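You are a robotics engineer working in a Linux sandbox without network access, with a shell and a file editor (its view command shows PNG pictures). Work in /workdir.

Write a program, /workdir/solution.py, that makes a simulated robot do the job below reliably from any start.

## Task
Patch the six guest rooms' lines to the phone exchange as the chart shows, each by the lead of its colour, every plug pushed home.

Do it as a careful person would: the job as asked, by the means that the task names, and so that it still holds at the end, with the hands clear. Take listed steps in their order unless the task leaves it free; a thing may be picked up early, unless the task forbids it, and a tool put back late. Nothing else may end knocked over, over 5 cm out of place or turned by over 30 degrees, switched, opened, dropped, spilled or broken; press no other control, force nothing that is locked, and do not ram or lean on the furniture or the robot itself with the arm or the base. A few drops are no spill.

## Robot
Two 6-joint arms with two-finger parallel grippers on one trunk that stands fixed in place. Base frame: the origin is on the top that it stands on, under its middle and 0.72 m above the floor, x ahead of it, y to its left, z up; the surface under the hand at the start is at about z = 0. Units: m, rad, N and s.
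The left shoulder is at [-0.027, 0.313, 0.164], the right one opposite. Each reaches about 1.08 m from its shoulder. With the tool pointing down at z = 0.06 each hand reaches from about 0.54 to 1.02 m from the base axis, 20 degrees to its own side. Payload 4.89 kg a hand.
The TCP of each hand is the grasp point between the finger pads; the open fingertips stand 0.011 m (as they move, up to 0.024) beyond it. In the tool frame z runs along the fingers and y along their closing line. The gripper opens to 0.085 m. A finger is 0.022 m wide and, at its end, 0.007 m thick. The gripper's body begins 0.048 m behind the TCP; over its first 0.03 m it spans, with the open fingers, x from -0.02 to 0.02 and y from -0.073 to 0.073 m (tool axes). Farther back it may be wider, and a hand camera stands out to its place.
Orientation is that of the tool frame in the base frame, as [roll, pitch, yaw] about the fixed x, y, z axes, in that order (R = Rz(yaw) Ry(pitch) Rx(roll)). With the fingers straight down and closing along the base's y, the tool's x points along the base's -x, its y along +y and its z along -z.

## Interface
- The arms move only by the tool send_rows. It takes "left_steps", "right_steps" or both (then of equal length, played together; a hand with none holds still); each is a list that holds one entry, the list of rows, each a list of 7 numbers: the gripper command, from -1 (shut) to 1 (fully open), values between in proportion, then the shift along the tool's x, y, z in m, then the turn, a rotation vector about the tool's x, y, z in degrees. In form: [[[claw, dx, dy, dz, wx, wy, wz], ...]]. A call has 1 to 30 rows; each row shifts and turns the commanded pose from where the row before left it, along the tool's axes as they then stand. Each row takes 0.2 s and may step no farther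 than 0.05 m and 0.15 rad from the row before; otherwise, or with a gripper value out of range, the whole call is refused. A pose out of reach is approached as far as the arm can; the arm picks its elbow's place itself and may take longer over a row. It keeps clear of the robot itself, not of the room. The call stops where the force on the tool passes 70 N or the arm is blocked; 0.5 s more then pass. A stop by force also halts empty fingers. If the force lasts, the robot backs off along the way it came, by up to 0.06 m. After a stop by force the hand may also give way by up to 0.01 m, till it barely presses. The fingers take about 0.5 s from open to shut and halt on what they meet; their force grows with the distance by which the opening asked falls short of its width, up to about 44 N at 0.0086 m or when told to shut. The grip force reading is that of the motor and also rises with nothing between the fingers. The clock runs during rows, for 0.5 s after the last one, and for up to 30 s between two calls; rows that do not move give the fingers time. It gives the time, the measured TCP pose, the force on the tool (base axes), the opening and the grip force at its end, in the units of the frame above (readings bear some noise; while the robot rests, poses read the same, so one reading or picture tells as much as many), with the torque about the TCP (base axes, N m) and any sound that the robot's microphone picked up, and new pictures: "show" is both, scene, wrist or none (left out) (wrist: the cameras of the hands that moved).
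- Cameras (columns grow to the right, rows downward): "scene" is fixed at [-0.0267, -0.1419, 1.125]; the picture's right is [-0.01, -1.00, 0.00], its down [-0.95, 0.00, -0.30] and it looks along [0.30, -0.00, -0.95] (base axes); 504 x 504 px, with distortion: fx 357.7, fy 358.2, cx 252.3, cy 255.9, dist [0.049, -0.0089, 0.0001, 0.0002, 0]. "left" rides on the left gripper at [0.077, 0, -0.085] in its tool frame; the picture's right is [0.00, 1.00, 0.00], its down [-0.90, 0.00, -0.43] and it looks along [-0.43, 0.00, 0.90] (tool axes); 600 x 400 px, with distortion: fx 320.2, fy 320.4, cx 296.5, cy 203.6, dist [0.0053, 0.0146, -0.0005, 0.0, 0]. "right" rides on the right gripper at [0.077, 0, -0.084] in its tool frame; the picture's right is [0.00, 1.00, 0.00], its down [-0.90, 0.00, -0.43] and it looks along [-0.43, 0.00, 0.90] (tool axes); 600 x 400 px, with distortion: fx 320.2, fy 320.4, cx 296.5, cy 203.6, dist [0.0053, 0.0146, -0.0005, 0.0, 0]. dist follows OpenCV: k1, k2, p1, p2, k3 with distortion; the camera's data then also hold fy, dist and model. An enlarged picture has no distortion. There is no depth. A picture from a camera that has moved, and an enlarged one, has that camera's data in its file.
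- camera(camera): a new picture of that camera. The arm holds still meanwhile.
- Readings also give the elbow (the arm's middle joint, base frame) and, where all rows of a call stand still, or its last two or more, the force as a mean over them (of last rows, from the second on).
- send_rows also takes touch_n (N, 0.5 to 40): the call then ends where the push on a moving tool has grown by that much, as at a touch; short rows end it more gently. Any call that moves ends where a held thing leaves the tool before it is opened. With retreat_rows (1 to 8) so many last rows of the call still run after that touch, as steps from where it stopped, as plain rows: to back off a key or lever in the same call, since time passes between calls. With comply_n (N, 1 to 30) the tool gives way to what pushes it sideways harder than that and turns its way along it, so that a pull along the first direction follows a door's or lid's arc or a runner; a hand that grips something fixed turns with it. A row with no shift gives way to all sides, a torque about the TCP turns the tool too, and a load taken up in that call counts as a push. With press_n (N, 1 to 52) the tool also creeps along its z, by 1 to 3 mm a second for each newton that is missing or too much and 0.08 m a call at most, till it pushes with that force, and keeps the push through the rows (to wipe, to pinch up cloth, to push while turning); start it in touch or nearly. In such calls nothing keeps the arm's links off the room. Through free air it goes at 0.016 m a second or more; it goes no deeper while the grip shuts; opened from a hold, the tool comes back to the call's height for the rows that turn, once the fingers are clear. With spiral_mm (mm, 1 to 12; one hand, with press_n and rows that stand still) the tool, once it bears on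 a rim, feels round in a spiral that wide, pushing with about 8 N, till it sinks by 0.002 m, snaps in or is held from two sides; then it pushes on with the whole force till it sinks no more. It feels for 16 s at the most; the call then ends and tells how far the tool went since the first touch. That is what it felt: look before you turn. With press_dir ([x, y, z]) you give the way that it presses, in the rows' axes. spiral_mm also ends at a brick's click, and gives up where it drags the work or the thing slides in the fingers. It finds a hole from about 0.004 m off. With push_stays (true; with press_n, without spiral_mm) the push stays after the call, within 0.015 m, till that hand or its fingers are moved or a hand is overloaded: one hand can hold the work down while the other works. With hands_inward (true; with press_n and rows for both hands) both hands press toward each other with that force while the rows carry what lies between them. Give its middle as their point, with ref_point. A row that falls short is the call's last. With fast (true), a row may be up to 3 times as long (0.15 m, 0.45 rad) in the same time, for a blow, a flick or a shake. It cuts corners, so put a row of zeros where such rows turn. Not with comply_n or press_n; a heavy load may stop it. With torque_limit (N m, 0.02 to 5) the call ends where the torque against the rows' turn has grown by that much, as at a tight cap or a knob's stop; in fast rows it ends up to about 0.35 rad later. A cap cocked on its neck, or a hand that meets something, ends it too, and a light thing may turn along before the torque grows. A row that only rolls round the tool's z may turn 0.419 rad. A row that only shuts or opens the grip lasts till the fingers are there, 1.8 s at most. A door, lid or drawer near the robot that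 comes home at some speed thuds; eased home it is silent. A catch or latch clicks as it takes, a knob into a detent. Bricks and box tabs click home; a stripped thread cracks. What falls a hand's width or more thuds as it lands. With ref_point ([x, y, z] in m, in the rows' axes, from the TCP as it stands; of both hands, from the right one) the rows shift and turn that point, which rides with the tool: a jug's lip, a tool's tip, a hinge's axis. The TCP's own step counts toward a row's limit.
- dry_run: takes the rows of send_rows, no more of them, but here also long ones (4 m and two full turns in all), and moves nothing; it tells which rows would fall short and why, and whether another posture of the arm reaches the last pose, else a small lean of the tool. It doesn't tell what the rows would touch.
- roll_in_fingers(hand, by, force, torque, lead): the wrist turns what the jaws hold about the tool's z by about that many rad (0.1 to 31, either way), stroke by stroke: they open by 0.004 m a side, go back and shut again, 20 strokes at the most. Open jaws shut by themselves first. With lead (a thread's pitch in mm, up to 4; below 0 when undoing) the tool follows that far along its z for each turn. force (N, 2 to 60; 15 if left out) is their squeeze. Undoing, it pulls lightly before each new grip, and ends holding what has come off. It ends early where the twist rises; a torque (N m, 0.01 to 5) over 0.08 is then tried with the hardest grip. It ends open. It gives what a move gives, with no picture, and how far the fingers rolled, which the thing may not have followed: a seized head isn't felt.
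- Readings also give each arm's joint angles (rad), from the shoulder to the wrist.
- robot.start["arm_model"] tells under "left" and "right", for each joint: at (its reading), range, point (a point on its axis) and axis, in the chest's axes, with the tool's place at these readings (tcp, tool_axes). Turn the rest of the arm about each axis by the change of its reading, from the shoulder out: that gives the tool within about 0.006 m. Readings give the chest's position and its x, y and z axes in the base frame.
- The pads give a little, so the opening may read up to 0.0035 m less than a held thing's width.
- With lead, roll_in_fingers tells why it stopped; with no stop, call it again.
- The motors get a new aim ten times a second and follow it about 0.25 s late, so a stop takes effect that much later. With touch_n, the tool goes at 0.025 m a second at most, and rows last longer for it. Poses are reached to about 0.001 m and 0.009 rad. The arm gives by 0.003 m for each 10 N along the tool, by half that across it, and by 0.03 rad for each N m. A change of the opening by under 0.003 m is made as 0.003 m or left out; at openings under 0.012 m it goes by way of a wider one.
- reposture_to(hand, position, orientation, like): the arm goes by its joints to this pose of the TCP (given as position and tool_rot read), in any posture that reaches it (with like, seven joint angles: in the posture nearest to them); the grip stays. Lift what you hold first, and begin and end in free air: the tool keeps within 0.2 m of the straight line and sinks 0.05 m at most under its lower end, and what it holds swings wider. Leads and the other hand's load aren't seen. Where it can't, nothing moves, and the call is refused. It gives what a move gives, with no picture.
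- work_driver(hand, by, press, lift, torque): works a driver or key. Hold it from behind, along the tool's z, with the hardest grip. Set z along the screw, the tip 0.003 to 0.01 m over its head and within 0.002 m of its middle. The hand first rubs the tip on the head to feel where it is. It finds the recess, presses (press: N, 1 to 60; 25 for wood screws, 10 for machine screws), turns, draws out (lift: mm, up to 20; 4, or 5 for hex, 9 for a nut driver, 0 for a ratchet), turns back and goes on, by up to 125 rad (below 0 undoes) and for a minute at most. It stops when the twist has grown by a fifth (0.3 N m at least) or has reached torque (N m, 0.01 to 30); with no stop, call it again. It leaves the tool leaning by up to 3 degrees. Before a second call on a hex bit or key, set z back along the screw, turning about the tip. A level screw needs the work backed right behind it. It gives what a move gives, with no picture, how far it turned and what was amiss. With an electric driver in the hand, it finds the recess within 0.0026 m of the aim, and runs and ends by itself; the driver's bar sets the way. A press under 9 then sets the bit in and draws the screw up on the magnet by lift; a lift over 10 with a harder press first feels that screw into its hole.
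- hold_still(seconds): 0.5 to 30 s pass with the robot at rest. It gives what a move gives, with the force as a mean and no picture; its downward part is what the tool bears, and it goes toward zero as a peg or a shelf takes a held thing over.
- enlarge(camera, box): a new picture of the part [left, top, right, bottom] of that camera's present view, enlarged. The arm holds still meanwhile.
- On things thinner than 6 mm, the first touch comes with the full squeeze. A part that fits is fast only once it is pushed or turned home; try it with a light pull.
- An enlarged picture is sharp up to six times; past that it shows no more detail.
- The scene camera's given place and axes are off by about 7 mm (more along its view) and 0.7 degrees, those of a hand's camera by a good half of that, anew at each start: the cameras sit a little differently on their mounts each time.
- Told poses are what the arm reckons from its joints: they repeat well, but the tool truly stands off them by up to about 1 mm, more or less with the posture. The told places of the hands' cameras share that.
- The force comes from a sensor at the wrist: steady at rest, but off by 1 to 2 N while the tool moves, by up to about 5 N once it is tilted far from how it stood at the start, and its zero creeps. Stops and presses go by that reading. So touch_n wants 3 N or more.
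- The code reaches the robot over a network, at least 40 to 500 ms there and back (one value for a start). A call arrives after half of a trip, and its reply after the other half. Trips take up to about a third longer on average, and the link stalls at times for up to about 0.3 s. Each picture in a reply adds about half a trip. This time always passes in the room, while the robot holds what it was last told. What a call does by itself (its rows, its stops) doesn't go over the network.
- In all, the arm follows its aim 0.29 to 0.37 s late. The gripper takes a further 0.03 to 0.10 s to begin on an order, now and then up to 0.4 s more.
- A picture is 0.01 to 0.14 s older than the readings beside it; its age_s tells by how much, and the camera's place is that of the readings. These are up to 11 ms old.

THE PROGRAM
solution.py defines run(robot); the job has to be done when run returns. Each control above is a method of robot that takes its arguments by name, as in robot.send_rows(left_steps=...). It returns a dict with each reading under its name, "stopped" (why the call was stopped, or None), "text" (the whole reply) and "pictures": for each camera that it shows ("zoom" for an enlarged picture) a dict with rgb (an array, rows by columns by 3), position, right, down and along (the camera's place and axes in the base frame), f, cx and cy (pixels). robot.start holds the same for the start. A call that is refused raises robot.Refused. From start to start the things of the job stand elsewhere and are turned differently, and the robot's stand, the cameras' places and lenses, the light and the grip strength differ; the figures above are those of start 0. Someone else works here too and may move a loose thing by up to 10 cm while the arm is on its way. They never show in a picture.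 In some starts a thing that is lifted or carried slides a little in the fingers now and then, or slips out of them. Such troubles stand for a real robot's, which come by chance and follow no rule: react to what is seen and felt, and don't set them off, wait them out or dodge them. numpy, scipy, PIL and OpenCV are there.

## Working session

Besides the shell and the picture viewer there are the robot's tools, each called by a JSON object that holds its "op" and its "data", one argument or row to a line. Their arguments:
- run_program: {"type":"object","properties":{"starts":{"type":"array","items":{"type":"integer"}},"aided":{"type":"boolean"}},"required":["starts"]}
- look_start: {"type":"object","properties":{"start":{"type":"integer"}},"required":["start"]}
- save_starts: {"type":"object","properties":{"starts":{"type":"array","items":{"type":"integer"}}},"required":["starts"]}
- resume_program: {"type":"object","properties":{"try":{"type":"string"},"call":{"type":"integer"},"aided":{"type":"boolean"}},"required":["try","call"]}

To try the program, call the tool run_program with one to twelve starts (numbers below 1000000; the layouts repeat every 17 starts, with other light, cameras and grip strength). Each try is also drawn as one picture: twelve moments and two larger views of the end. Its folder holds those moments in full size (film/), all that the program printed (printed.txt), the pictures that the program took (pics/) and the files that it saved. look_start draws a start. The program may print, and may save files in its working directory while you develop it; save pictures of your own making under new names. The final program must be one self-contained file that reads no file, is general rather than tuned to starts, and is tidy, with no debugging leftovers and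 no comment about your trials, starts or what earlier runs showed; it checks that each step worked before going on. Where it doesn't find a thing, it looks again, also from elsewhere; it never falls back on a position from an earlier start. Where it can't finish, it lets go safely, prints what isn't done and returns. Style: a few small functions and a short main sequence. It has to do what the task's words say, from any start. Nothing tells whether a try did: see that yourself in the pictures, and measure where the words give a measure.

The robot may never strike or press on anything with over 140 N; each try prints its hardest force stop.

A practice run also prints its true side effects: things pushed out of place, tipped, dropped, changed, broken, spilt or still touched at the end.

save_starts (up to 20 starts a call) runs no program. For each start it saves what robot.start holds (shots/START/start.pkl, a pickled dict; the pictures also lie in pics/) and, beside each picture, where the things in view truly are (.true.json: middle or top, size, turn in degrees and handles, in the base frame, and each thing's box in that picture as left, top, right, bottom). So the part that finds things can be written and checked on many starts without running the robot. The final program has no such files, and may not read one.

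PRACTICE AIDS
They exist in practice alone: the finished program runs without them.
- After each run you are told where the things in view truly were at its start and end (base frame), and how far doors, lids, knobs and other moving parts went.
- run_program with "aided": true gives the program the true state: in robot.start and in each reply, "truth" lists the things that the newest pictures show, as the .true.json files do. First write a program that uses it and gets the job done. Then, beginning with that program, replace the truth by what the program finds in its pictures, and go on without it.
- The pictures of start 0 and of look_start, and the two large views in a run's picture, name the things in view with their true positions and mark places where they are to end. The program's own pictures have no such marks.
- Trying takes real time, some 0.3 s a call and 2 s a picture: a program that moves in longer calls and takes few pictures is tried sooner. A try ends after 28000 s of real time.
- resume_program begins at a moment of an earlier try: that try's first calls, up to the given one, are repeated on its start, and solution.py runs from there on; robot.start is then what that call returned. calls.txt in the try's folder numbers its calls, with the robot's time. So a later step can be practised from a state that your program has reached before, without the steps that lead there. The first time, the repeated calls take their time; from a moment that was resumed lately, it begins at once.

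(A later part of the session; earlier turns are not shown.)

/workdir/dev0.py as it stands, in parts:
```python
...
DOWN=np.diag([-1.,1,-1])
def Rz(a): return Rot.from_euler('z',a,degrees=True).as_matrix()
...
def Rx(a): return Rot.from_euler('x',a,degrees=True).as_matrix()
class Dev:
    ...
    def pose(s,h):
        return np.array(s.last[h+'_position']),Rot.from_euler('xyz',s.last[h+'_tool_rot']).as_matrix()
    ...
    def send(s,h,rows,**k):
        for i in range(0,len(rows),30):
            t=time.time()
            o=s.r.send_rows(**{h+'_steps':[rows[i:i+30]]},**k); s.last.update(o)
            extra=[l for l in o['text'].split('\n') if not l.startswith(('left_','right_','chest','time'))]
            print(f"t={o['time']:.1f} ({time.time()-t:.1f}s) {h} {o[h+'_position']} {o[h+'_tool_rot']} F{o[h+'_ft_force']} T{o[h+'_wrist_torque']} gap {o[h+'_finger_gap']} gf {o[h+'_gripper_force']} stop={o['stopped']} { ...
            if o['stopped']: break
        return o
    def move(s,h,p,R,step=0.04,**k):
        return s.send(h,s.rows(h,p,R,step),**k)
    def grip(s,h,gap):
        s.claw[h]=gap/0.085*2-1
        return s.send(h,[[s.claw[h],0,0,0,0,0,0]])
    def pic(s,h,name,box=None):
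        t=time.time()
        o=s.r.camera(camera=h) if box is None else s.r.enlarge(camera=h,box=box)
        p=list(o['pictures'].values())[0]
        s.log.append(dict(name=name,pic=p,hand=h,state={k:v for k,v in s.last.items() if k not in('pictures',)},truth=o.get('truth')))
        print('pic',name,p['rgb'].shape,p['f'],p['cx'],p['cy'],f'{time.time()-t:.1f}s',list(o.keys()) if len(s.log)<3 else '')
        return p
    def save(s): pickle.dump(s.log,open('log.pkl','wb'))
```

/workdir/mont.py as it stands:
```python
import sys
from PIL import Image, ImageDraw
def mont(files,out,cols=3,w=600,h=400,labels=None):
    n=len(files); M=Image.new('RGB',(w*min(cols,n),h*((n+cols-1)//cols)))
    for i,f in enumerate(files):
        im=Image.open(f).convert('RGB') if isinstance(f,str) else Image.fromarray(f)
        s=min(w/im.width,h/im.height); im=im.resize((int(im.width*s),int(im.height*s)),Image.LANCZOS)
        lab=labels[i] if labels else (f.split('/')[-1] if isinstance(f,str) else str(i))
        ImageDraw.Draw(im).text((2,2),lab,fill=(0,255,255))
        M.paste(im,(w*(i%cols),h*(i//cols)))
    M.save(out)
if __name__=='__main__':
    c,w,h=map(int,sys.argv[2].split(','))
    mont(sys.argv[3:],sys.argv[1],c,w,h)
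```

```bash
cd /workdir; R=runs/003_start0; grep -v "^pic" $R/printed.txt | sed 's/\["left joints allow.*//' | cut -c1-260 | head -60; ls $R/pics/*.png | tail -22; python3 mont.py v/a.png 3,600,400 $(ls $R/pics/*.png | tail -9); python3 mont.py v/b.png 4,450,300 $(ls $R/pics/*zoom.png | head -16)
```

```text
t=2.1 (1.4s) left [0.2701, -0.03, 0.3198] [-3.141, 0.002, 3.141] F[-0.1, -0.2, 0.6] T[0.04, -0.01, -0.01] gap 0.0851 gf 0.1 stop=None 
t=3.2 (0.8s) left [0.2704, -0.0301, 0.3198] [3.14, 0.0, 3.141] F[-0.3, -0.2, 0.5] T[0.03, -0.05, -0.01] gap 0.0851 gf 0.1 stop=None 
t=4.3 (0.8s) left [0.2704, -0.0301, 0.3198] [3.14, 0.0, 3.141] F[-0.1, -0.4, 0.4] T[0.05, -0.02, 0.0] gap 0.0851 gf 0.1 stop=None 
t=5.4 (0.7s) left [0.2704, -0.0301, 0.3198] [3.14, 0.0, 3.141] F[-0.3, -0.3, 0.5] T[0.04, -0.04, -0.01] gap 0.0851 gf 0.0 stop=None 
t=6.5 (1.1s) left [0.2704, -0.0301, 0.3198] [3.14, 0.0, 3.141] F[-0.2, -0.3, 0.4] T[0.04, -0.03, -0.01] gap 0.0851 gf 0.1 stop=None 
t=7.6 (0.7s) left [0.2704, -0.0301, 0.3198] [3.14, 0.0, 3.141] F[-0.3, -0.4, 0.4] T[0.07, -0.02, -0.01] gap 0.0851 gf 0.1 stop=None 
t=8.8 (0.8s) left [0.2705, -0.0292, 0.3197] [-3.141, 0.0, 3.141] F[-0.1, -0.5, 0.4] T[0.06, -0.01, 0.0] gap 0.0851 gf 0.1 stop=None 
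t=9.9 (0.7s) left [0.2705, -0.0292, 0.3197] [3.14, 0.0, 3.141] F[-0.1, -0.3, 0.5] T[0.05, 0.0, 0.0] gap 0.0851 gf 0.1 stop=None 
t=11.0 (0.8s) left [0.2705, -0.0292, 0.3197] [3.14, 0.0, 3.141] F[-0.2, -0.2, 0.5] T[0.04, -0.02, -0.01] gap 0.0851 gf 0.0 stop=None 
t=12.2 (1.5s) left [0.2705, -0.0292, 0.3197] [3.14, 0.0, 3.141] F[-0.3, -0.3, 0.5] T[0.04, -0.03, -0.01] gap 0.0851 gf 0.0 stop=None 
t=13.3 (0.7s) left [0.2705, -0.0302, 0.3196] [3.14, 0.0, 3.141] F[-0.1, -0.2, 0.6] T[0.03, 0.0, -0.01] gap 0.0851 gf 0.1 stop=None 
t=15.2 (1.4s) left [0.3293, -0.0289, 0.2003] [3.14, 0.518, -3.141] F[-0.7, 1.5, 1.1] T[-0.21, -0.01, -0.1] gap 0.0851 gf 0.1 stop=None 
t=16.3 (0.7s) left [0.3291, -0.0291, 0.2003] [3.14, 0.52, -3.141] F[-0.6, 1.6, 1.3] T[-0.23, 0.02, -0.11] gap 0.0851 gf 0.0 stop=None 
t=18.1 (1.1s) left [0.3304, -0.0306, 0.1004] [-3.137, 0.527, -3.137] F[-1.4, 1.3, 0.8] T[-0.18, -0.11, -0.1] gap 0.0851 gf 0.1 stop=None 
t=19.3 (0.8s) left [0.3303, -0.0306, 0.1002] [-3.137, 0.527, -3.138] F[-1.6, 1.3, 0.8] T[-0.16, -0.13, -0.09] gap 0.0851 gf 0.1 stop=None 
t=21.9 (1.6s) left [0.3306, -0.0, 0.1003] [3.14, 0.531, -2.269] F[0.1, 0.1, 1.0] T[-0.08, 0.04, -0.01] gap 0.0851 gf 0.0 stop=None 
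t=23.0 (1.0s) left [0.3306, -0.0002, 0.1003] [3.138, 0.53, -2.27] F[0.0, 0.0, 1.4] T[-0.09, 0.06, -0.01] gap 0.0851 gf 0.1 stop=None 
t=27.2 (2.5s) left [0.3293, -0.0602, 0.1] [-3.136, 0.527, 2.269] F[-2.2, 1.0, 0.5] T[-0.13, -0.23, 0.07] gap 0.0851 gf 0.0 stop=None 
t=28.3 (1.0s) left [0.3294, -0.0601, 0.1] [-3.136, 0.527, 2.269] F[-2.0, 1.0, 0.6] T[-0.11, -0.2, 0.06] gap 0.0851 gf 0.0 stop=None 
t=30.5 (1.6s) left [0.3297, -0.0597, 0.1008] [3.14, -0.001, 2.093] F[0.0, -0.3, 0.3] T[0.04, -0.01, -0.02] gap 0.0851 gf 0.0 stop=None 
t=31.6 (0.8s) left [0.3298, -0.0597, 0.1008] [3.14, -0.001, 2.093] F[-0.2, -0.3, 0.2] T[0.03, -0.03, -0.03] gap 0.0851 gf 0.0 stop=None 
t=34.7 (1.9s) left [0.3306, -0.03, 0.0996] [-3.14, 0.002, -3.138] F[-0.3, -0.5, 0.2] T[0.07, -0.05, -0.01] gap 0.0851 gf 0.1 stop=None 
t=35.9 (0.9s) left [0.3307, -0.03, 0.0997] [3.142, 0.002, -3.138] F[0.0, -0.4, 0.3] T[0.05, -0.01, -0.01] gap 0.0851 gf 0.0 stop=None 
t=38.9 (1.8s) left [0.3295, 0.0002, 0.0993] [3.14, -0.005, -2.098] F[0.3, -0.8, 0.3] T[0.1, 0.04, -0.01] gap 0.0851 gf 0.0 stop=None 
t=40.0 (0.7s) left [0.3295, 0.0001, 0.0994] [3.14, -0.004, -2.1] F[0.0, -0.9, 0.4] T[0.12, -0.01, -0.02] gap 0.0851 gf 0.0 stop=None 
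t=42.3 (1.4s) left [0.2802, -0.0006, 0.1003] [-3.14, 0.002, -1.565] F[0.6, -0.6, -0.1] T[0.08, 0.07, 0.0] gap 0.0851 gf 0.0 stop=None 
t=43.4 (0.7s) left [0.2803, -0.0007, 0.1002] [-3.14, 0.002, -1.565] F[0.4, -0.3, -0.1] T[0.04, 0.05, 0.0] gap 0.0851 gf 0.1 stop=None 
t=45.3 (1.1s) left [0.1997, 0.0001, 0.0998] [3.138, 0.002, -1.574] F[0.3, -0.2, 0.1] T[0.03, 0.05, -0.01] gap 0.0851 gf 0.1 stop=None 
t=46.4 (1.0s) left [0.1995, -0.0, 0.0998] [3.142, 0.002, -1.574] F[0.1, -0.2, 0.2] T[0.02, 0.01, -0.01] gap 0.0851 gf 0.1 stop=None 
t=50.2 (2.5s) left [0.2403, -0.0299, 0.0999] [3.142, 0.522, -3.138] F[-1.1, 1.2, 0.8] T[-0.16, -0.07, -0.09] gap 0.0851 gf 0.1 stop=None 
t=51.4 (0.8s) left [0.2403, -0.0298, 0.0998] [3.142, 0.522, -3.136] F[-1.1, 1.6, 0.9] T[-0.21, -0.06, -0.11] gap 0.0851 gf 0.1 stop=None 
t=53.3 (1.1s) left [0.2404, -0.0296, 0.2002] [-3.141, 0.522, 3.138] F[-1.6, 1.5, 0.7] T[-0.2, -0.15, -0.1] gap 0.0851 gf 0.2 stop=None 
t=54.4 (0.7s) left [0.2404, -0.0296, 0.2] [-3.141, 0.522, 3.138] F[-1.7, 1.4, 0.6] T[-0.19, -0.17, -0.12] gap 0.0851 gf 0.1 stop=None 
t=57.4 (1.9s) left [0.326, 0.3012, 0.1497] [-3.135, -0.002, -2.827] F[0.0, -0.6, 0.3] T[0.07, -0.01, -0.01] gap 0.0851 gf 0.0 stop=None 
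t=58.5 (1.0s) left [0.3267, 0.3009, 0.1499] [-3.14, 0.0, -2.827] F[-0.2, -0.6, 0.4] T[0.07, -0.04, -0.01] gap 0.0851 gf 0.1 stop=None 
t=60.2 (0.9s) left [0.3267, 0.3009, 0.1499] [-3.138, 0.0, -2.827] F[-0.3, -0.4, 0.3] T[0.03, -0.07, -0.01] gap 0.0605 gf 0.1 stop=None 
t=61.9 (1.0s) left [0.3267, 0.3009, 0.1499] [-3.138, 0.0, -2.827] F[-0.2, -0.6, 0.3] T[0.08, -0.03, -0.01] gap 0.0304 gf 0.1 stop=None 
t=63.7 (1.0s) left [0.3267, 0.3009, 0.1498] [-3.138, 0.0, -2.827] F[0.1, -0.5, 0.1] T[0.05, 0.0, 0.0] gap 0.0152 gf 0.1 stop=None 
t=65.3 (1.1s) left [0.3267, 0.3009, 0.1498] [-3.138, 0.0, -2.827] F[0.1, -0.7, 0.4] T[0.07, 0.0, -0.01] gap 0.0 gf 31.7 stop=None 
t=67.0 (1.0s) left [0.3267, 0.3009, 0.1498] [-3.138, 0.0, -2.827] F[-0.3, -0.6, 0.3] T[0.07, -0.05, -0.01] gap 0.0299 gf 0.1 stop=None 
t=68.8 (1.1s) left [0.3227, 0.3003, 0.0561] [-3.14, -0.002, -2.827] F[0.3, -0.3, 0.1] T[0.05, 0.03, 0.0] gap 0.0299 gf 0.1 stop=None 
t=72.2 (2.6s) left [0.3235, 0.2994, 0.0234] [3.136, 0.0, -2.827] F[-0.4, 0.4, 1.8] T[-0.01, -0.04, 0.0] gap 0.0299 gf 0.1 stop=stopped in row 11 (left hand): the force on the tool changed by as much as was asked; the commanded pose now lies on the row's line, 
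t=73.3 (0.8s) left [0.3235, 0.2993, 0.0254] [-3.138, -0.002, -2.827] F[-0.4, -0.3, 0.1] T[0.03, -0.05, 0.01] gap 0.0299 gf 0.0 stop=None 
t=74.7 (1.5s) left [0.3234, 0.2992, 0.0256] [-3.138, -0.002, -2.827] F[-0.1, 0.0, 0.2] T[-0.01, -0.03, 0.0] gap 0.0147 gf 44.1 stop=None 
t=76.1 (2.0s) left [0.3223, 0.2999, 0.0563] [3.138, 0.009, -2.828] F[-0.1, -0.5, -0.3] T[0.07, -0.02, -0.01] gap 0.0147 gf 43.4 stop=None 
     {'name': 'yellow patch lead', 'centre': [0.204, 0.279, 0.01], 'corners': [[0.123, 0.239, 0.002], [0.306, 0.295, 0.038], [0.296, 0.328, 0.007], [0.118, 0.262, 0.002]], 'top_z': 0.038}
     {'name': 'yellow phone plug', 'centre': [0.316, 0.335, 0.007], 'size': [0.015, 0.014, 0.047], 'yaw': -71.0, 'tilt': 90, 'foot_top_z': [0.0, 0.014]}
     {'name': 'yellow phone plug', 'centre': [0.326, 0.301, 0.038], 'size': [0.015, 0.014, 0.047], 'yaw': -72.0, 'tilt': 91, 'foot_top_z': [0.031, 0.045]}
t=78.7 (3.8s) left [0.2702, 0.2195, 0.0703] [3.142, -0.005, -3.138] F[0.2, -0.2, 0.0] T[0.02, 0.03, 0.0] gap 0.0147 gf 43.7 stop=None 
     {'name': 'yellow patch lead', 'centre': [0.169, 0.274, 0.014], 'corners': [[0.084, 0.272, 0.003], [0.253, 0.219, 0.052], [0.281, 0.323, 0.007], [0.082, 0.293, 0.002]], 'top_z': 0.052}
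     {'name': 'yellow phone plug', 'centre': [0.302, 0.329, 0.007], 'size': [0.015, 0.014, 0.047], 'yaw': -75.0, 'tilt': 90, 'foot_top_z': [0.0, 0.014]}
     {'name': 'yellow phone plug', 'centre': [0.274, 0.219, 0.052], 'size': [0.015, 0.014, 0.047], 'yaw': -90.0, 'tilt': 90, 'foot_top_z': [0.045, 0.059]}
t=81.2 (4.2s) left [0.2403, 0.1204, 0.0706] [-3.136, -0.004, 3.138] F[-0.1, -0.7, -0.5] T[0.08, -0.03, -0.02] gap 0.0147 gf 43.5 stop=None 
     {'name': 'yellow patch lead', 'centre': [0.163, 0.225, 0.014], 'corners': [[0.223, 0.12, 0.052], [0.28, 0.316, 0.007], [0.095, 0.256, 0.002], [0.089, 0.23, 0.003]], 'top_z': 0.052}
     {'name': 'yellow phone plug', 'centre': [0.299, 0.326, 0.007], 'size': [0.015, 0.014, 0.047], 'yaw': -64.0, 'tilt': 90, 'foot_top_z': [0.0, 0.014]}
     {'name': 'yellow phone plug', 'centre': [0.244, 0.12, 0.052], 'size': [0.015, 0.014, 0.047], 'yaw': -90.0, 'tilt': 90, 'foot_top_z': [0.045, 0.059]}
t=83.5 (4.1s) left [0.2399, 0.0218, 0.0693] [3.138, 0.007, 3.138] F[-0.1, 0.2, 0.0] T[-0.02, -0.02, 0.0] gap 0.0147 gf 43.8 stop=None 
     {'name': 'yellow patch lead', 'centre': [0.174, 0.152, 0.014], 'corners': [[0.223, 0.021, 0.051], [0.272, 0.289, 0.007], [0.116, 0.177, 0.002], [0.161, 0.056, 0.031]], 'top_z': 0.051}
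     {'name': 'yellow phone plug', 'centre': [0.285, 0.306, 0.007], 'size': [0.015, 0.014, 0.047], 'yaw': -39.0, 'tilt': 90, 'foot_top_z': [0.0, 0.014]}
     {'name': 'yellow phone plug', 'centre': [0.244, 0.021, 0.051], 'size': [0.015, 0.014, 0.047], 'yaw': -90.0, 'tilt': 90, 'foot_top_z': [0.044, 0.058]}
runs/003_start0/pics/028_zoom.png
runs/003_start0/pics/031_zoom.png
runs/003_start0/pics/035_zoom.png
runs/003_start0/pics/039_zoom.png
runs/003_start0/pics/042_zoom.png
runs/003_start0/pics/046_zoom.png
runs/003_start0/pics/050_zoom.png
runs/003_start0/pics/053_zoom.png
runs/003_start0/pics/057_zoom.png
runs/003_start0/pics/059_zoom.png
runs/003_start0/pics/061_zoom.png
runs/003_start0/pics/064_zoom.png
runs/003_start0/pics/066_zoom.png
runs/003_start0/pics/068_zoom.png
runs/003_start0/pics/071_zoom.png
runs/003_start0/pics/076_zoom.png
runs/003_start0/pics/078_zoom.png
runs/003_start0/pics/079_zoom.png
runs/003_start0/pics/081_zoom.png
runs/003_start0/pics/084_zoom.png
runs/003_start0/pics/086_zoom.png
runs/003_start0/pics/088_zoom.png
```

View /workdir/v/a.png

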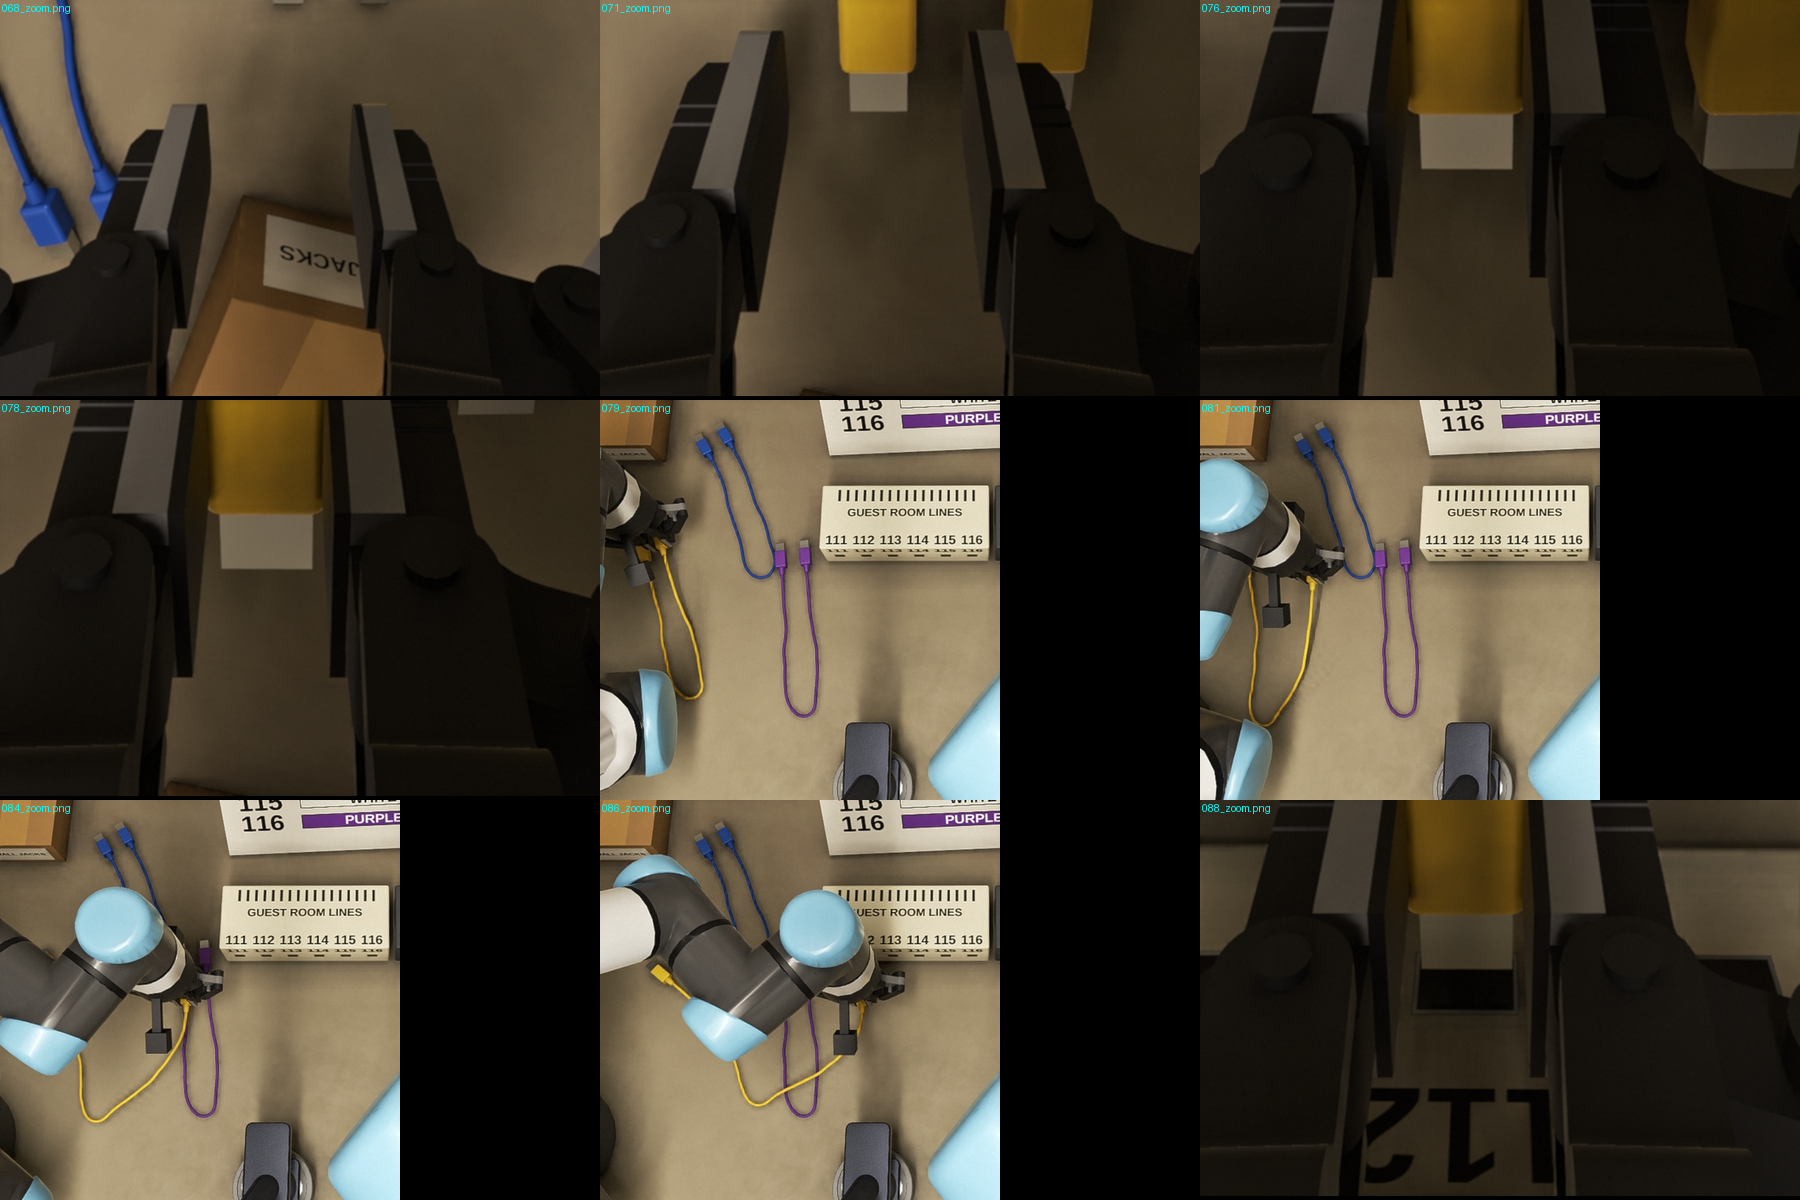

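View /workdir/v/b.png

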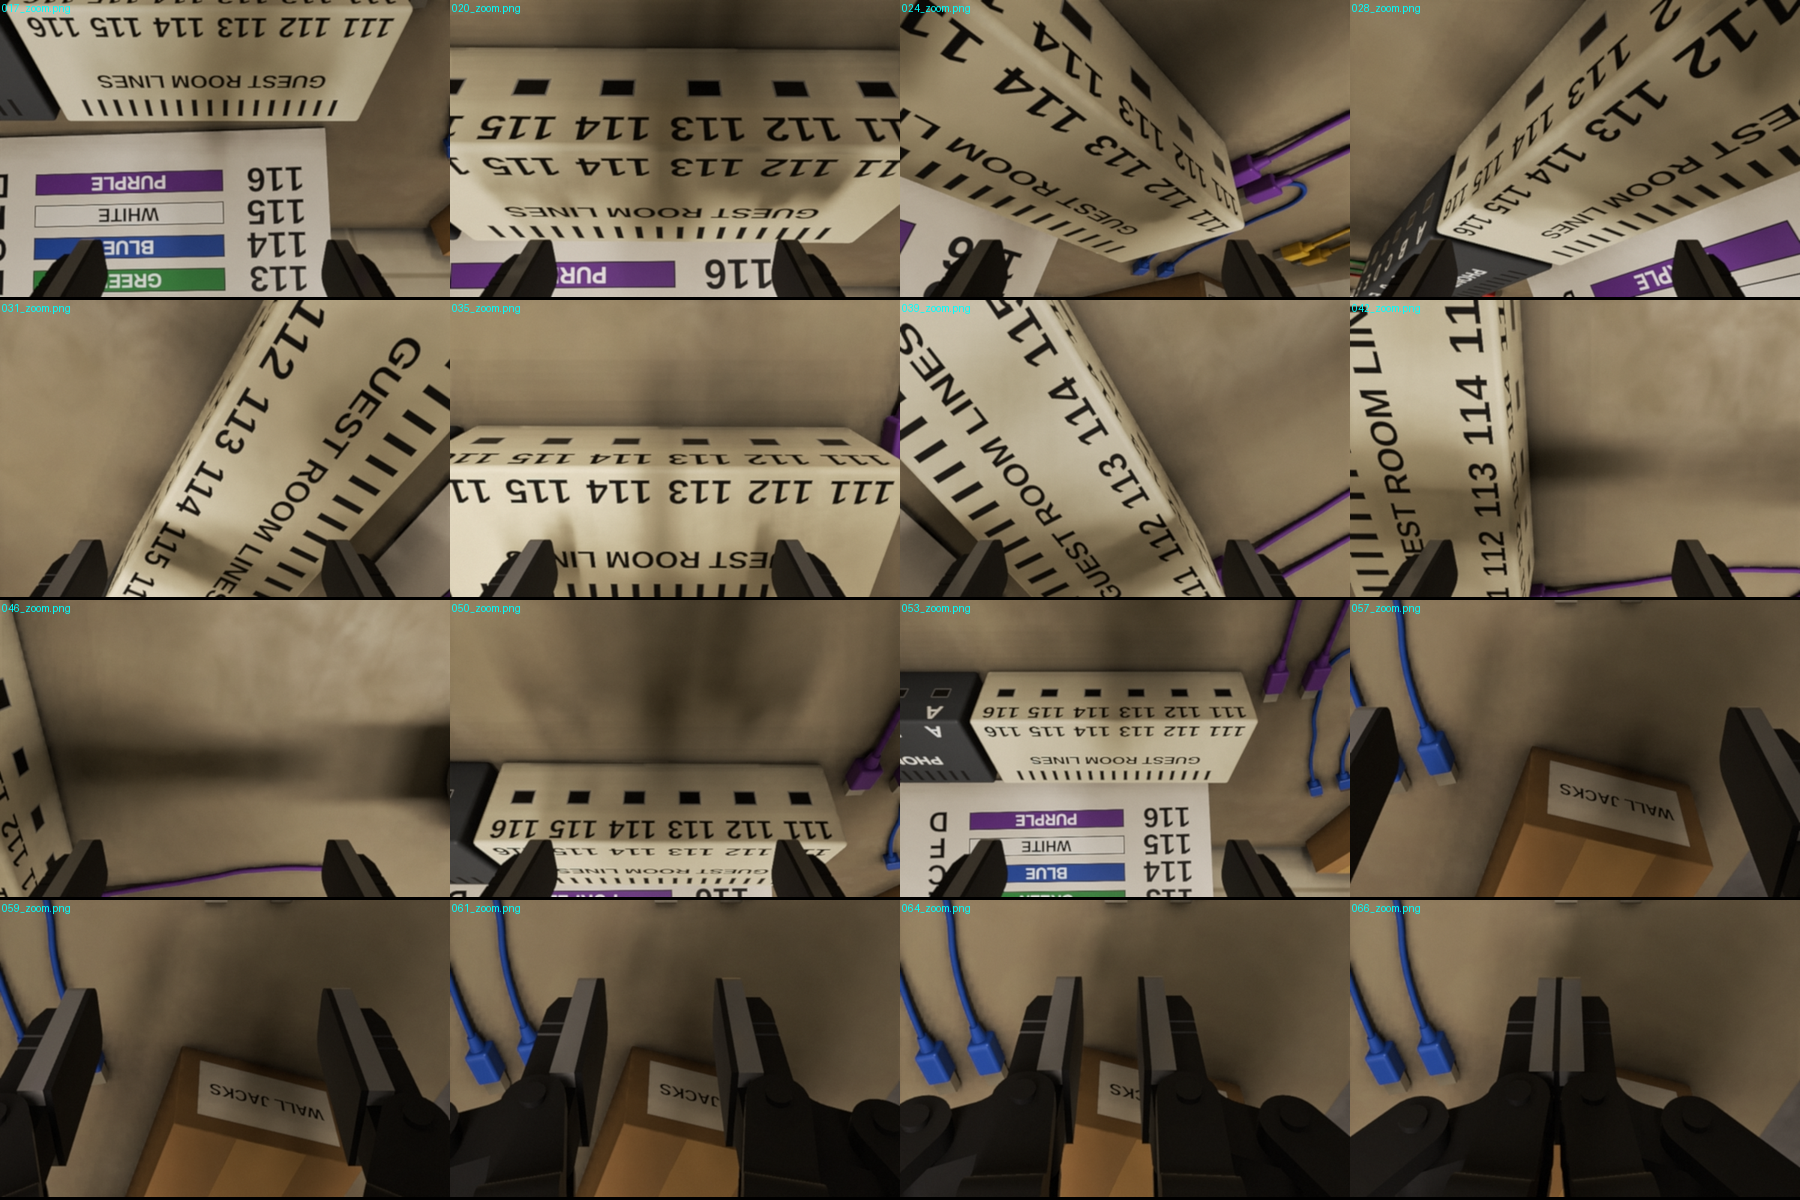

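```bash
cd /workdir; grep "stopped in row" runs/003_start0/printed.txt; tail -3 runs/003_start0/calls.txt; cat dev0.py > solution.py; cat >> solution.py <<'EOF'
def tr(d,col):
    for t in d.log[-1]['truth']:
        if t['name'].startswith(col): print('    ',t)
def run(robot):
    d=Dev(robot); h='left'
    print(robot.start.keys())
    d.claw[h]=-1
    for k in range(14):
        o=d.send(h,[[-1,-0.002,0,0,0,0,0]])
        if abs(o['left_ft_force'][0])>35: break
    d.pic(h,'in',[220,240,380,400]); tr(d,'yellow')
    for k in range(4):
        o=d.send(h,[[-1,0.002,0,0,0,0,0]])
        if o['left_ft_force'][0]>4: break
    d.grip(h,0.03)
    d.send(h,[[d.claw[h],0,0,-0.03,0,0,0]])
    d.pic(h,'in',[220,180,380,300]); tr(d,'yellow')
    d.save()
EOF
```

```text
t=72.2 (2.6s) left [0.3235, 0.2994, 0.0234] [3.136, 0.0, -2.827] F[-0.4, 0.4, 1.8] T[-0.01, -0.04, 0.0] gap 0.0299 gf 0.1 stop=stopped in row 11 (left hand): the force on the tool changed by as much as was asked; the commanded pose now lies on the row's line, as far along as the tool got ["left joints allow a turn about the tool's z of: [3.316, -2.793]", "stopped in row 11 (left hand): the force on the tool changed by as much as was asked; the commanded pose now lies on the row's line, as far along as the tool got"]
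72 83.8 s enlarge
73 85.0 s send_rows
74 85.3 s enlarge
```

{"op": "resume_program", "data": {
  "try": "003_start0",
  "call": 73,
  "aided": true
}}

```text
start 0: the program ran to its end; ended at 109 s after 22 calls; force stops 0; side effects: none; picture: runs/004_start0/film.png
truly, at the start (base frame, m): red patch lead middle [0.367, -0.47, 0.003]; red phone plug middle [0.491, -0.455, 0.007], turned -94.0 degrees; red phone plug middle [0.489, -0.489, 0.007], turned -94.0 degrees; yellow patch lead middle [0.204, 0.278, 0.003]; yellow phone plug middle [0.317, 0.334, 0.007], turned -72.0 degrees; yellow phone plug middle [0.327, 0.301, 0.007], turned -72.0 degrees; green patch lead middle [0.234, -0.487, 0.003]; green phone plug middle [0.343, -0.423, 0.007], turned -72.0 degrees; green phone plug middle [0.356, -0.455, 0.007], turned -67.0 degrees; blue patch lead middle [0.371, 0.198, 0.003]; blue phone plug middle [0.475, 0.265, 0.007], turned -58.0 degrees; blue phone plug middle [0.493, 0.236, 0.007], turned -58.0 degrees; white patch lead middle [0.22, -0.561, 0.004]; white phone plug middle [0.338, -0.614, 0.007], turned -122.0 degrees; white phone plug middle [0.314, -0.639, 0.007], turned -116.0 degrees; purple patch lead middle [0.186, 0.111, 0.003]
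truly, at the end (base frame, m): red patch lead middle [0.367, -0.47, 0.003]; red phone plug middle [0.491, -0.455, 0.007], turned -94.0 degrees; red phone plug middle [0.489, -0.489, 0.007], turned -94.0 degrees; yellow patch lead middle [0.189, 0.136, 0.009]; yellow phone plug middle [0.28, 0.291, 0.007], turned -39.0 degrees; yellow phone plug middle [0.294, 0.021, 0.03], turned -90.0 degrees; green patch lead middle [0.234, -0.487, 0.003]; green phone plug middle [0.343, -0.423, 0.007], turned -72.0 degrees; green phone plug middle [0.356, -0.455, 0.007], turned -67.0 degrees; blue patch lead middle [0.371, 0.198, 0.003]; blue phone plug middle [0.475, 0.265, 0.007], turned -58.0 degrees; blue phone plug middle [0.493, 0.236, 0.007], turned -58.0 degrees; white patch lead middle [0.22, -0.561, 0.004]; white phone plug middle [0.338, -0.614, 0.007], turned -122.0 degrees; white phone plug middle [0.314, -0.639, 0.007], turned -116.0 degrees; purple patch lead middle [0.186, 0.111, 0.003]
269]"]
pic in (396, 600, 3) 795.6 291.2 -90.4 0.8s ['stopped', 'text', '2.48 times; it has an f, cx and cy of its own', 'truth', 'pictures']
     {'name': 'yellow patch lead', 'centre': [0.189, 0.136, 0.01], 'corners': [[0.121, 0.12, 0.006], [0.273, 0.021, 0.031], [0.266, 0.275, 0.007], [0.122, 0.15, 0.004]], 'top_z': 0.031}
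     {'name': 'yellow phone plug', 'centre': [0.28, 0.291, 0.007], 'size': [0.015, 0.014, 0.047], 'yaw': -39.0, 'tilt': 90, 'foot_top_z': [0.0, 0.014]}
     {'name': 'yellow phone plug', 'centre': [0.294, 0.021, 0.03], 'size': [0.015, 0.014, 0.047], 'yaw': -90.0, 'tilt': 89, 'foot_top_z': [0.023, 0.038]}
t=102.0 (1.6s) left [0.2906, 0.0217, 0.0486] [-3.138, -0.016, -3.141] F[-23.1, -2.4, 2.3] T[0.03, 0.18, -0.1] gap 0.0147 gf 43.8 stop=None ["left joints allow a turn about the tool's z of: [3.665, -2.269]"]
t=103.1 (1.4s) left [0.2905, 0.0217, 0.0486] [-3.138, -0.014, -3.14] F[-16.8, -2.3, 1.0] T[0.04, 0.16, -0.11] gap 0.0147 gf 44.0 stop=None ["left joints allow a turn about the tool's z of: [3.665, -2.269]"]
t=104.3 (1.5s) left [0.2905, 0.0216, 0.0485] [-3.138, -0.008, -3.14] F[-10.9, -2.1, -0.5] T[0.06, 0.07, -0.09] gap 0.0147 gf 43.6 stop=None ["left joints allow a turn about the tool's z of: [3.665, -2.269]"]
t=105.4 (1.6s) left [0.2904, 0.0216, 0.0484] [-3.138, -0.005, -3.138] F[-4.5, -1.7, -1.6] T[0.05, 0.0, -0.06] gap 0.0147 gf 43.9 stop=None ["left joints allow a turn about the tool's z of: [3.665, -2.269]"]
t=107.1 (2.1s) left [0.2904, 0.0216, 0.0483] [-3.138, -0.005, -3.138] F[-0.6, -0.5, 0.6] T[0.06, -0.09, 0.0] gap 0.0297 gf 0.0 stop=None ["left joints allow a turn about the tool's z of: [3.665, -2.269]"]
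t=108.2 (0.9s) left [0.2906, 0.0214, 0.0797] [-3.136, -0.003, -3.138] F[-0.2, -0.5, -0.4] T[0.06, -0.03, -0.02] gap 0.0297 gf 0.0 stop=None ["left joints allow a turn about the tool's z of: [3.665, -2.269]"]
pic in (396, 600, 3) 1056.8 288.3 77.6 0.6s ['stopped', 'text', '3.30 times; it has an f, cx and cy of its own', 'truth', 'pictures']
     {'name': 'yellow patch lead', 'centre': [0.189, 0.136, 0.009], 'corners': [[0.121, 0.12, 0.006], [0.273, 0.021, 0.03], [0.266, 0.275, 0.007], [0.122, 0.15, 0.004]], 'top_z': 0.03}
     {'name': 'yellow phone plug', 'centre': [0.28, 0.291, 0.007], 'size': [0.015, 0.014, 0.047], 'yaw': -39.0, 'tilt': 90, 'foot_top_z': [0.0, 0.014]}
     {'name': 'yellow phone plug', 'centre': [0.294, 0.021, 0.03], 'size': [0.015, 0.014, 0.047], 'yaw': -90.0, 'tilt': 90, 'foot_top_z': [0.023, 0.037]}
```

```bash
cd /workdir; R=runs/004_start0; grep -v "^pic" $R/printed.txt | sed 's/"left joints allow[^"]*"//' | cut -c1-330 | head -16;  python3 mont.py v/a.png 3,600,400 $(ls $R/pics/*.png | tail -2)
```

```text
dict_keys(['stopped', 'text', 'time', 'left_position', 'left_tool_rot', 'left_ft_force', 'left_wrist_torque', 'left_finger_gap', 'left_gripper_force', 'left_joint angles', 'left_elbow', 'right_position', 'right_tool_rot', 'right_ft_force', 'right_wrist_torque', 'right_finger_gap', 'right_gripper_force', 'right_joint angles', 'ri
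t=86.2 (2.3s) left [0.273, 0.0216, 0.0494] [-3.138, 0.002, -3.136] F[-0.5, -0.5, -0.2] T[0.05, -0.07, -0.01] gap 0.0147 gf 44.1 stop=None []
t=87.3 (1.6s) left [0.2751, 0.0213, 0.0492] [-3.138, 0.002, -3.136] F[-0.4, 0.1, -0.2] T[-0.03, -0.05, -0.02] gap 0.0147 gf 43.6 stop=None []
t=88.4 (1.9s) left [0.2769, 0.0214, 0.0492] [-3.138, 0.002, -3.136] F[-0.4, 0.1, -0.1] T[-0.02, -0.05, -0.02] gap 0.0147 gf 43.3 stop=None []
t=89.5 (1.9s) left [0.2789, 0.0215, 0.0487] [-3.138, 0.0, -3.136] F[-0.4, -0.8, -1.8] T[0.05, 0.03, -0.01] gap 0.0147 gf 44.3 stop=None []
t=90.6 (1.6s) left [0.2801, 0.0215, 0.0485] [-3.138, -0.003, -3.136] F[-3.2, -0.4, -2.1] T[0.04, 0.04, -0.01] gap 0.0147 gf 43.6 stop=None []
t=91.7 (1.6s) left [0.2815, 0.0212, 0.0486] [-3.138, -0.005, -3.136] F[-5.7, -0.6, -1.9] T[0.04, 0.13, -0.02] gap 0.0147 gf 43.7 stop=None []
t=92.8 (1.8s) left [0.2838, 0.0214, 0.0487] [-3.138, -0.005, -3.136] F[-5.3, -0.7, -2.0] T[0.02, 0.12, -0.01] gap 0.0147 gf 43.7 stop=None []
t=93.9 (1.7s) left [0.2845, 0.0213, 0.0485] [-3.138, -0.007, -3.136] F[-8.4, -1.0, -1.3] T[0.04, 0.11, -0.02] gap 0.0147 gf 43.6 stop=None []
t=95.0 (1.5s) left [0.2856, 0.0215, 0.0486] [-3.138, -0.011, -3.138] F[-12.7, -1.9, 0.0] T[0.08, 0.16, -0.05] gap 0.0147 gf 44.1 stop=None []
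t=96.1 (1.7s) left [0.2869, 0.0216, 0.0483] [-3.138, -0.013, -3.138] F[-13.1, -2.3, -0.5] T[0.06, 0.17, -0.04] gap 0.0147 gf 44.0 stop=None []
t=97.2 (2.4s) left [0.2899, 0.0215, 0.0485] [-3.138, -0.009, -3.138] F[-10.2, -2.1, -0.3] T[0.09, 0.12, -0.04] gap 0.0147 gf 43.5 stop=None [, 'heard: snap']
t=98.3 (1.8s) left [0.2905, 0.0216, 0.0486] [-3.138, -0.013, -3.14] F[-16.2, -2.0, 1.1] T[0.05, 0.13, -0.07] gap 0.0147 gf 43.7 stop=None []
t=99.5 (2.1s) left [0.2905, 0.0216, 0.0486] [-3.138, -0.014, -3.142] F[-23.1, -2.4, 2.1] T[0.07, 0.11, -0.09] gap 0.0147 gf 43.5 stop=None []
t=100.6 (1.4s) left [0.2906, 0.0217, 0.0487] [-3.138, -0.017, -3.141] F[-29.8, -2.4, 3.3] T[0.04, 0.09, -0.09] gap 0.0147 gf 43.6 stop=None []
     {'name': 'yellow patch lead', 'centre': [0.189, 0.136, 0.01], 'corners': [[0.121, 0.12, 0.006], [0.273, 0.021, 0.031], [0.266, 0.275, 0.007], [0.122, 0.15, 0.004]], 'top_z': 0.031}
```

View /workdir/v/a.png

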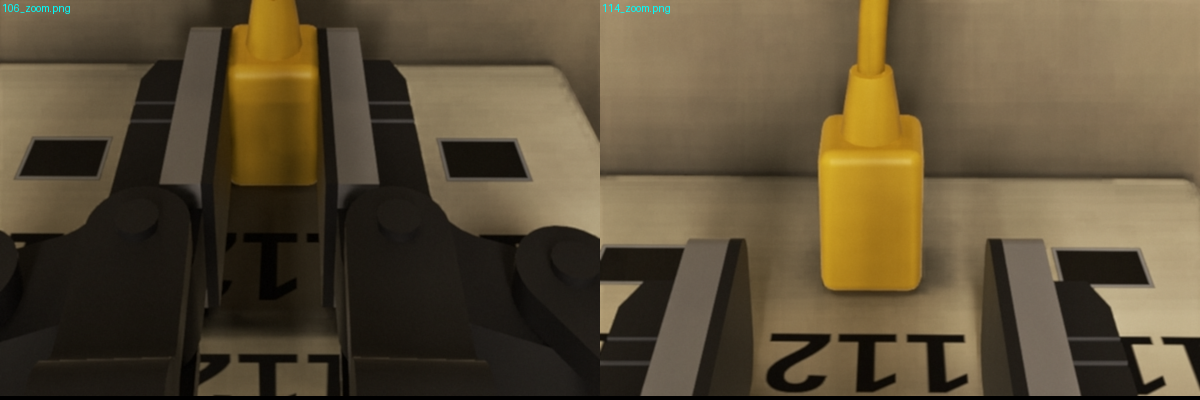

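```bash
cd /workdir; cat dev0.py > solution.py; cat >> solution.py <<'EOF'
def tr(d,col,near):
    ts=[t for t in d.log[-1]['truth'] if t['name'].startswith(col+' phone')]
    t=min(ts,key=lambda t:np.linalg.norm(np.array(t['centre'][:2])-near)); print('    ',t); return t
def run(robot):
    d=Dev(robot); h='left'
    d.claw[h]=-1
    for k in range(2):
        d.move(h,[0.24,-0.02,0.08],DOWN)
        R=Rx(-65)@DOWN
        d.move(h,np.array([0.24,-0.02,0.06])-0.019*R[:,2],R)
        d.move(h,np.array([0.24,-0.02,0.01])-0.019*R[:,2],R,step=0.004,touch_n=5)
        p,_=d.pose(h); print('plug z',(p+0.019*R[:,2])[2]); d.move(h,p+[0,0,0.006],R)
        d.grip(h,0.024)
        d.send(h,[[d.claw[h],0,0,-0.03,0,0,0]])
        d.move(h,[0.24,-0.02,0.07],DOWN); d.grip(h,0.05)
        d.pic(h,'rolled',[200,150,400,300]); t=tr(d,'yellow',[0.24,-0.02])
        a=t['yaw']+90; a=(a+90)%180-90
        p=np.array([*t['centre'][:2],0.026])-0.004*Rz(a)[:,0]
        d.grip(h,0.03); d.move(h,p+[0,0,0.03],Rz(a)@DOWN); d.move(h,p,Rz(a)@DOWN); d.grip(h,0)
        d.move(h,[0.24,0.0215,0.07],DOWN)
        d.move(h,[0.305-0.032,0.0215,0.0485],DOWN)
        d.pic(h,'front',[220,280,380,400])
        for j in range(16):
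            o=d.send(h,[[-1,-0.002,0,0,0,0,0]])
            if abs(o['left_ft_force'][0])>25: break
        d.pic(h,'in',[220,240,380,400]); tr(d,'yellow',[0.28,0.02])
        for j in range(16 if k else 1):
            o=d.send(h,[[-1,0.002 if k else 0.03,0,0,0,0,0]])
    d.save()
EOF
```

```text
(no output)
```

{"op": "resume_program", "data": {
  "try": "003_start0",
  "call": 73,
  "aided": true
}}

```text
start 0: the program ran to its end; ended at 183 s after 77 calls; force stops 0; side effects: phones yellow lead b is still touched; picture: runs/005_start0/film.png
truly, at the start (base frame, m): red patch lead middle [0.367, -0.47, 0.003]; red phone plug middle [0.491, -0.455, 0.007], turned -94.0 degrees; red phone plug middle [0.489, -0.489, 0.007], turned -94.0 degrees; yellow patch lead middle [0.204, 0.278, 0.003]; yellow phone plug middle [0.317, 0.334, 0.007], turned -72.0 degrees; yellow phone plug middle [0.327, 0.301, 0.007], turned -72.0 degrees; green patch lead middle [0.234, -0.487, 0.003]; green phone plug middle [0.343, -0.423, 0.007], turned -72.0 degrees; green phone plug middle [0.356, -0.455, 0.007], turned -67.0 degrees; blue patch lead middle [0.371, 0.198, 0.003]; blue phone plug middle [0.475, 0.265, 0.007], turned -58.0 degrees; blue phone plug middle [0.493, 0.236, 0.007], turned -58.0 degrees; white patch lead middle [0.22, -0.561, 0.004]; white phone plug middle [0.338, -0.614, 0.007], turned -122.0 degrees; white phone plug middle [0.314, -0.639, 0.007], turned -116.0 degrees; purple patch lead middle [0.186, 0.111, 0.003]
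truly, at the end (base frame, m): red patch lead middle [0.367, -0.47, 0.003]; red phone plug middle [0.491, -0.455, 0.007], turned -94.0 degrees; red phone plug middle [0.489, -0.489, 0.007], turned -94.0 degrees; yellow patch lead middle [0.159, 0.107, 0.007]; yellow phone plug middle [0.271, 0.021, 0.029], turned -90.0 degrees; green patch lead middle [0.234, -0.487, 0.003]; green phone plug middle [0.343, -0.423, 0.007], turned -72.0 degrees; green phone plug middle [0.356, -0.455, 0.007], turned -67.0 degrees; blue patch lead middle [0.371, 0.198, 0.003]; blue phone plug middle [0.475, 0.265, 0.007], turned -58.0 degrees; blue phone plug middle [0.493, 0.236, 0.007], turned -58.0 degrees; white patch lead middle [0.22, -0.561, 0.004]; white phone plug middle [0.338, -0.614, 0.007], turned -122.0 degrees; white phone plug middle [0.314, -0.639, 0.007], turned -116.0 degrees; purple patch lead middle [0.186, 0.11, 0.003]; purple phone plug middle [0.307, 0.143, 0.007], turned -83.0 degrees
 about the tool's z of: [3.665, -2.269]"]
t=170.3 (1.5s) left [0.2908, 0.0214, 0.0485] [3.138, -0.005, 3.142] F[0.9, 0.0, 3.2] T[-0.06, -0.12, -0.04] gap 0.0147 gf 43.7 stop=None ["left joints allow a turn about the tool's z of: [3.665, -2.269]"]
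t=171.4 (1.7s) left [0.2906, 0.0214, 0.0484] [3.138, 0.0, -3.14] F[6.7, 0.0, 2.0] T[0.0, -0.25, -0.04] gap 0.0147 gf 43.4 stop=None ["left joints allow a turn about the tool's z of: [3.665, -2.269]"]
t=172.5 (1.7s) left [0.2904, 0.0214, 0.0484] [3.14, 0.009, -3.138] F[14.0, -0.8, -1.7] T[-0.05, -0.29, -0.02] gap 0.0147 gf 43.7 stop=None ["left joints allow a turn about the tool's z of: [3.665, -2.269]"]
t=173.7 (2.7s) left [0.2877, 0.0215, 0.0483] [3.14, 0.007, -3.138] F[12.0, -0.3, -1.5] T[-0.05, -0.22, -0.01] gap 0.0147 gf 43.9 stop=None ["left joints allow a turn about the tool's z of: [3.665, -2.269]"]
t=174.9 (2.8s) left [0.2829, 0.0214, 0.0484] [3.138, 0.0, -3.138] F[3.5, -0.2, -0.4] T[-0.01, -0.16, -0.01] gap 0.0147 gf 43.9 stop=None ["left joints allow a turn about the tool's z of: [3.84, -2.269]"]
t=176.0 (2.2s) left [0.279, 0.0216, 0.0485] [3.138, -0.003, -3.14] F[-0.4, -0.3, -0.3] T[0.02, -0.08, -0.02] gap 0.0147 gf 44.0 stop=None ["left joints allow a turn about the tool's z of: [3.84, -2.269]", 'heard: pop']
t=177.0 (2.1s) left [0.277, 0.0214, 0.0482] [3.138, -0.003, -3.14] F[-0.2, -0.1, 0.3] T[0.01, -0.03, 0.0] gap 0.0147 gf 43.8 stop=None ["left joints allow a turn about the tool's z of: [3.84, -2.269]"]
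t=178.1 (1.8s) left [0.2753, 0.0213, 0.0481] [3.138, -0.003, -3.14] F[0.0, 0.0, 0.4] T[-0.03, -0.01, -0.03] gap 0.0147 gf 43.3 stop=None ["left joints allow a turn about the tool's z of: [3.84, -2.269]"]
t=179.2 (1.9s) left [0.2734, 0.0213, 0.0482] [3.138, -0.003, -3.14] F[0.0, -0.2, 0.5] T[0.01, -0.02, -0.02] gap 0.0147 gf 43.9 stop=None ["left joints allow a turn about the tool's z of: [3.84, -2.269]"]
t=180.3 (1.8s) left [0.2713, 0.0215, 0.0479] [3.138, -0.003, -3.14] F[0.0, -0.4, 0.5] T[0.03, -0.01, -0.01] gap 0.0147 gf 44.1 stop=None ["left joints allow a turn about the tool's z of: [3.84, -2.269]"]
t=181.4 (1.9s) left [0.2693, 0.0214, 0.048] [3.138, -0.003, -3.14] F[0.1, -0.2, 0.3] T[0.02, 0.02, -0.02] gap 0.0147 gf 43.9 stop=None ["left joints allow a turn about the tool's z of: [3.84, -2.269]"]
t=182.5 (1.9s) left [0.2671, 0.0214, 0.048] [3.138, -0.003, -3.14] F[0.3, -0.5, 0.1] T[0.06, 0.03, 0.0] gap 0.0147 gf 43.8 stop=None ["left joints allow a turn about the tool's z of: [3.84, -2.269]"]
```

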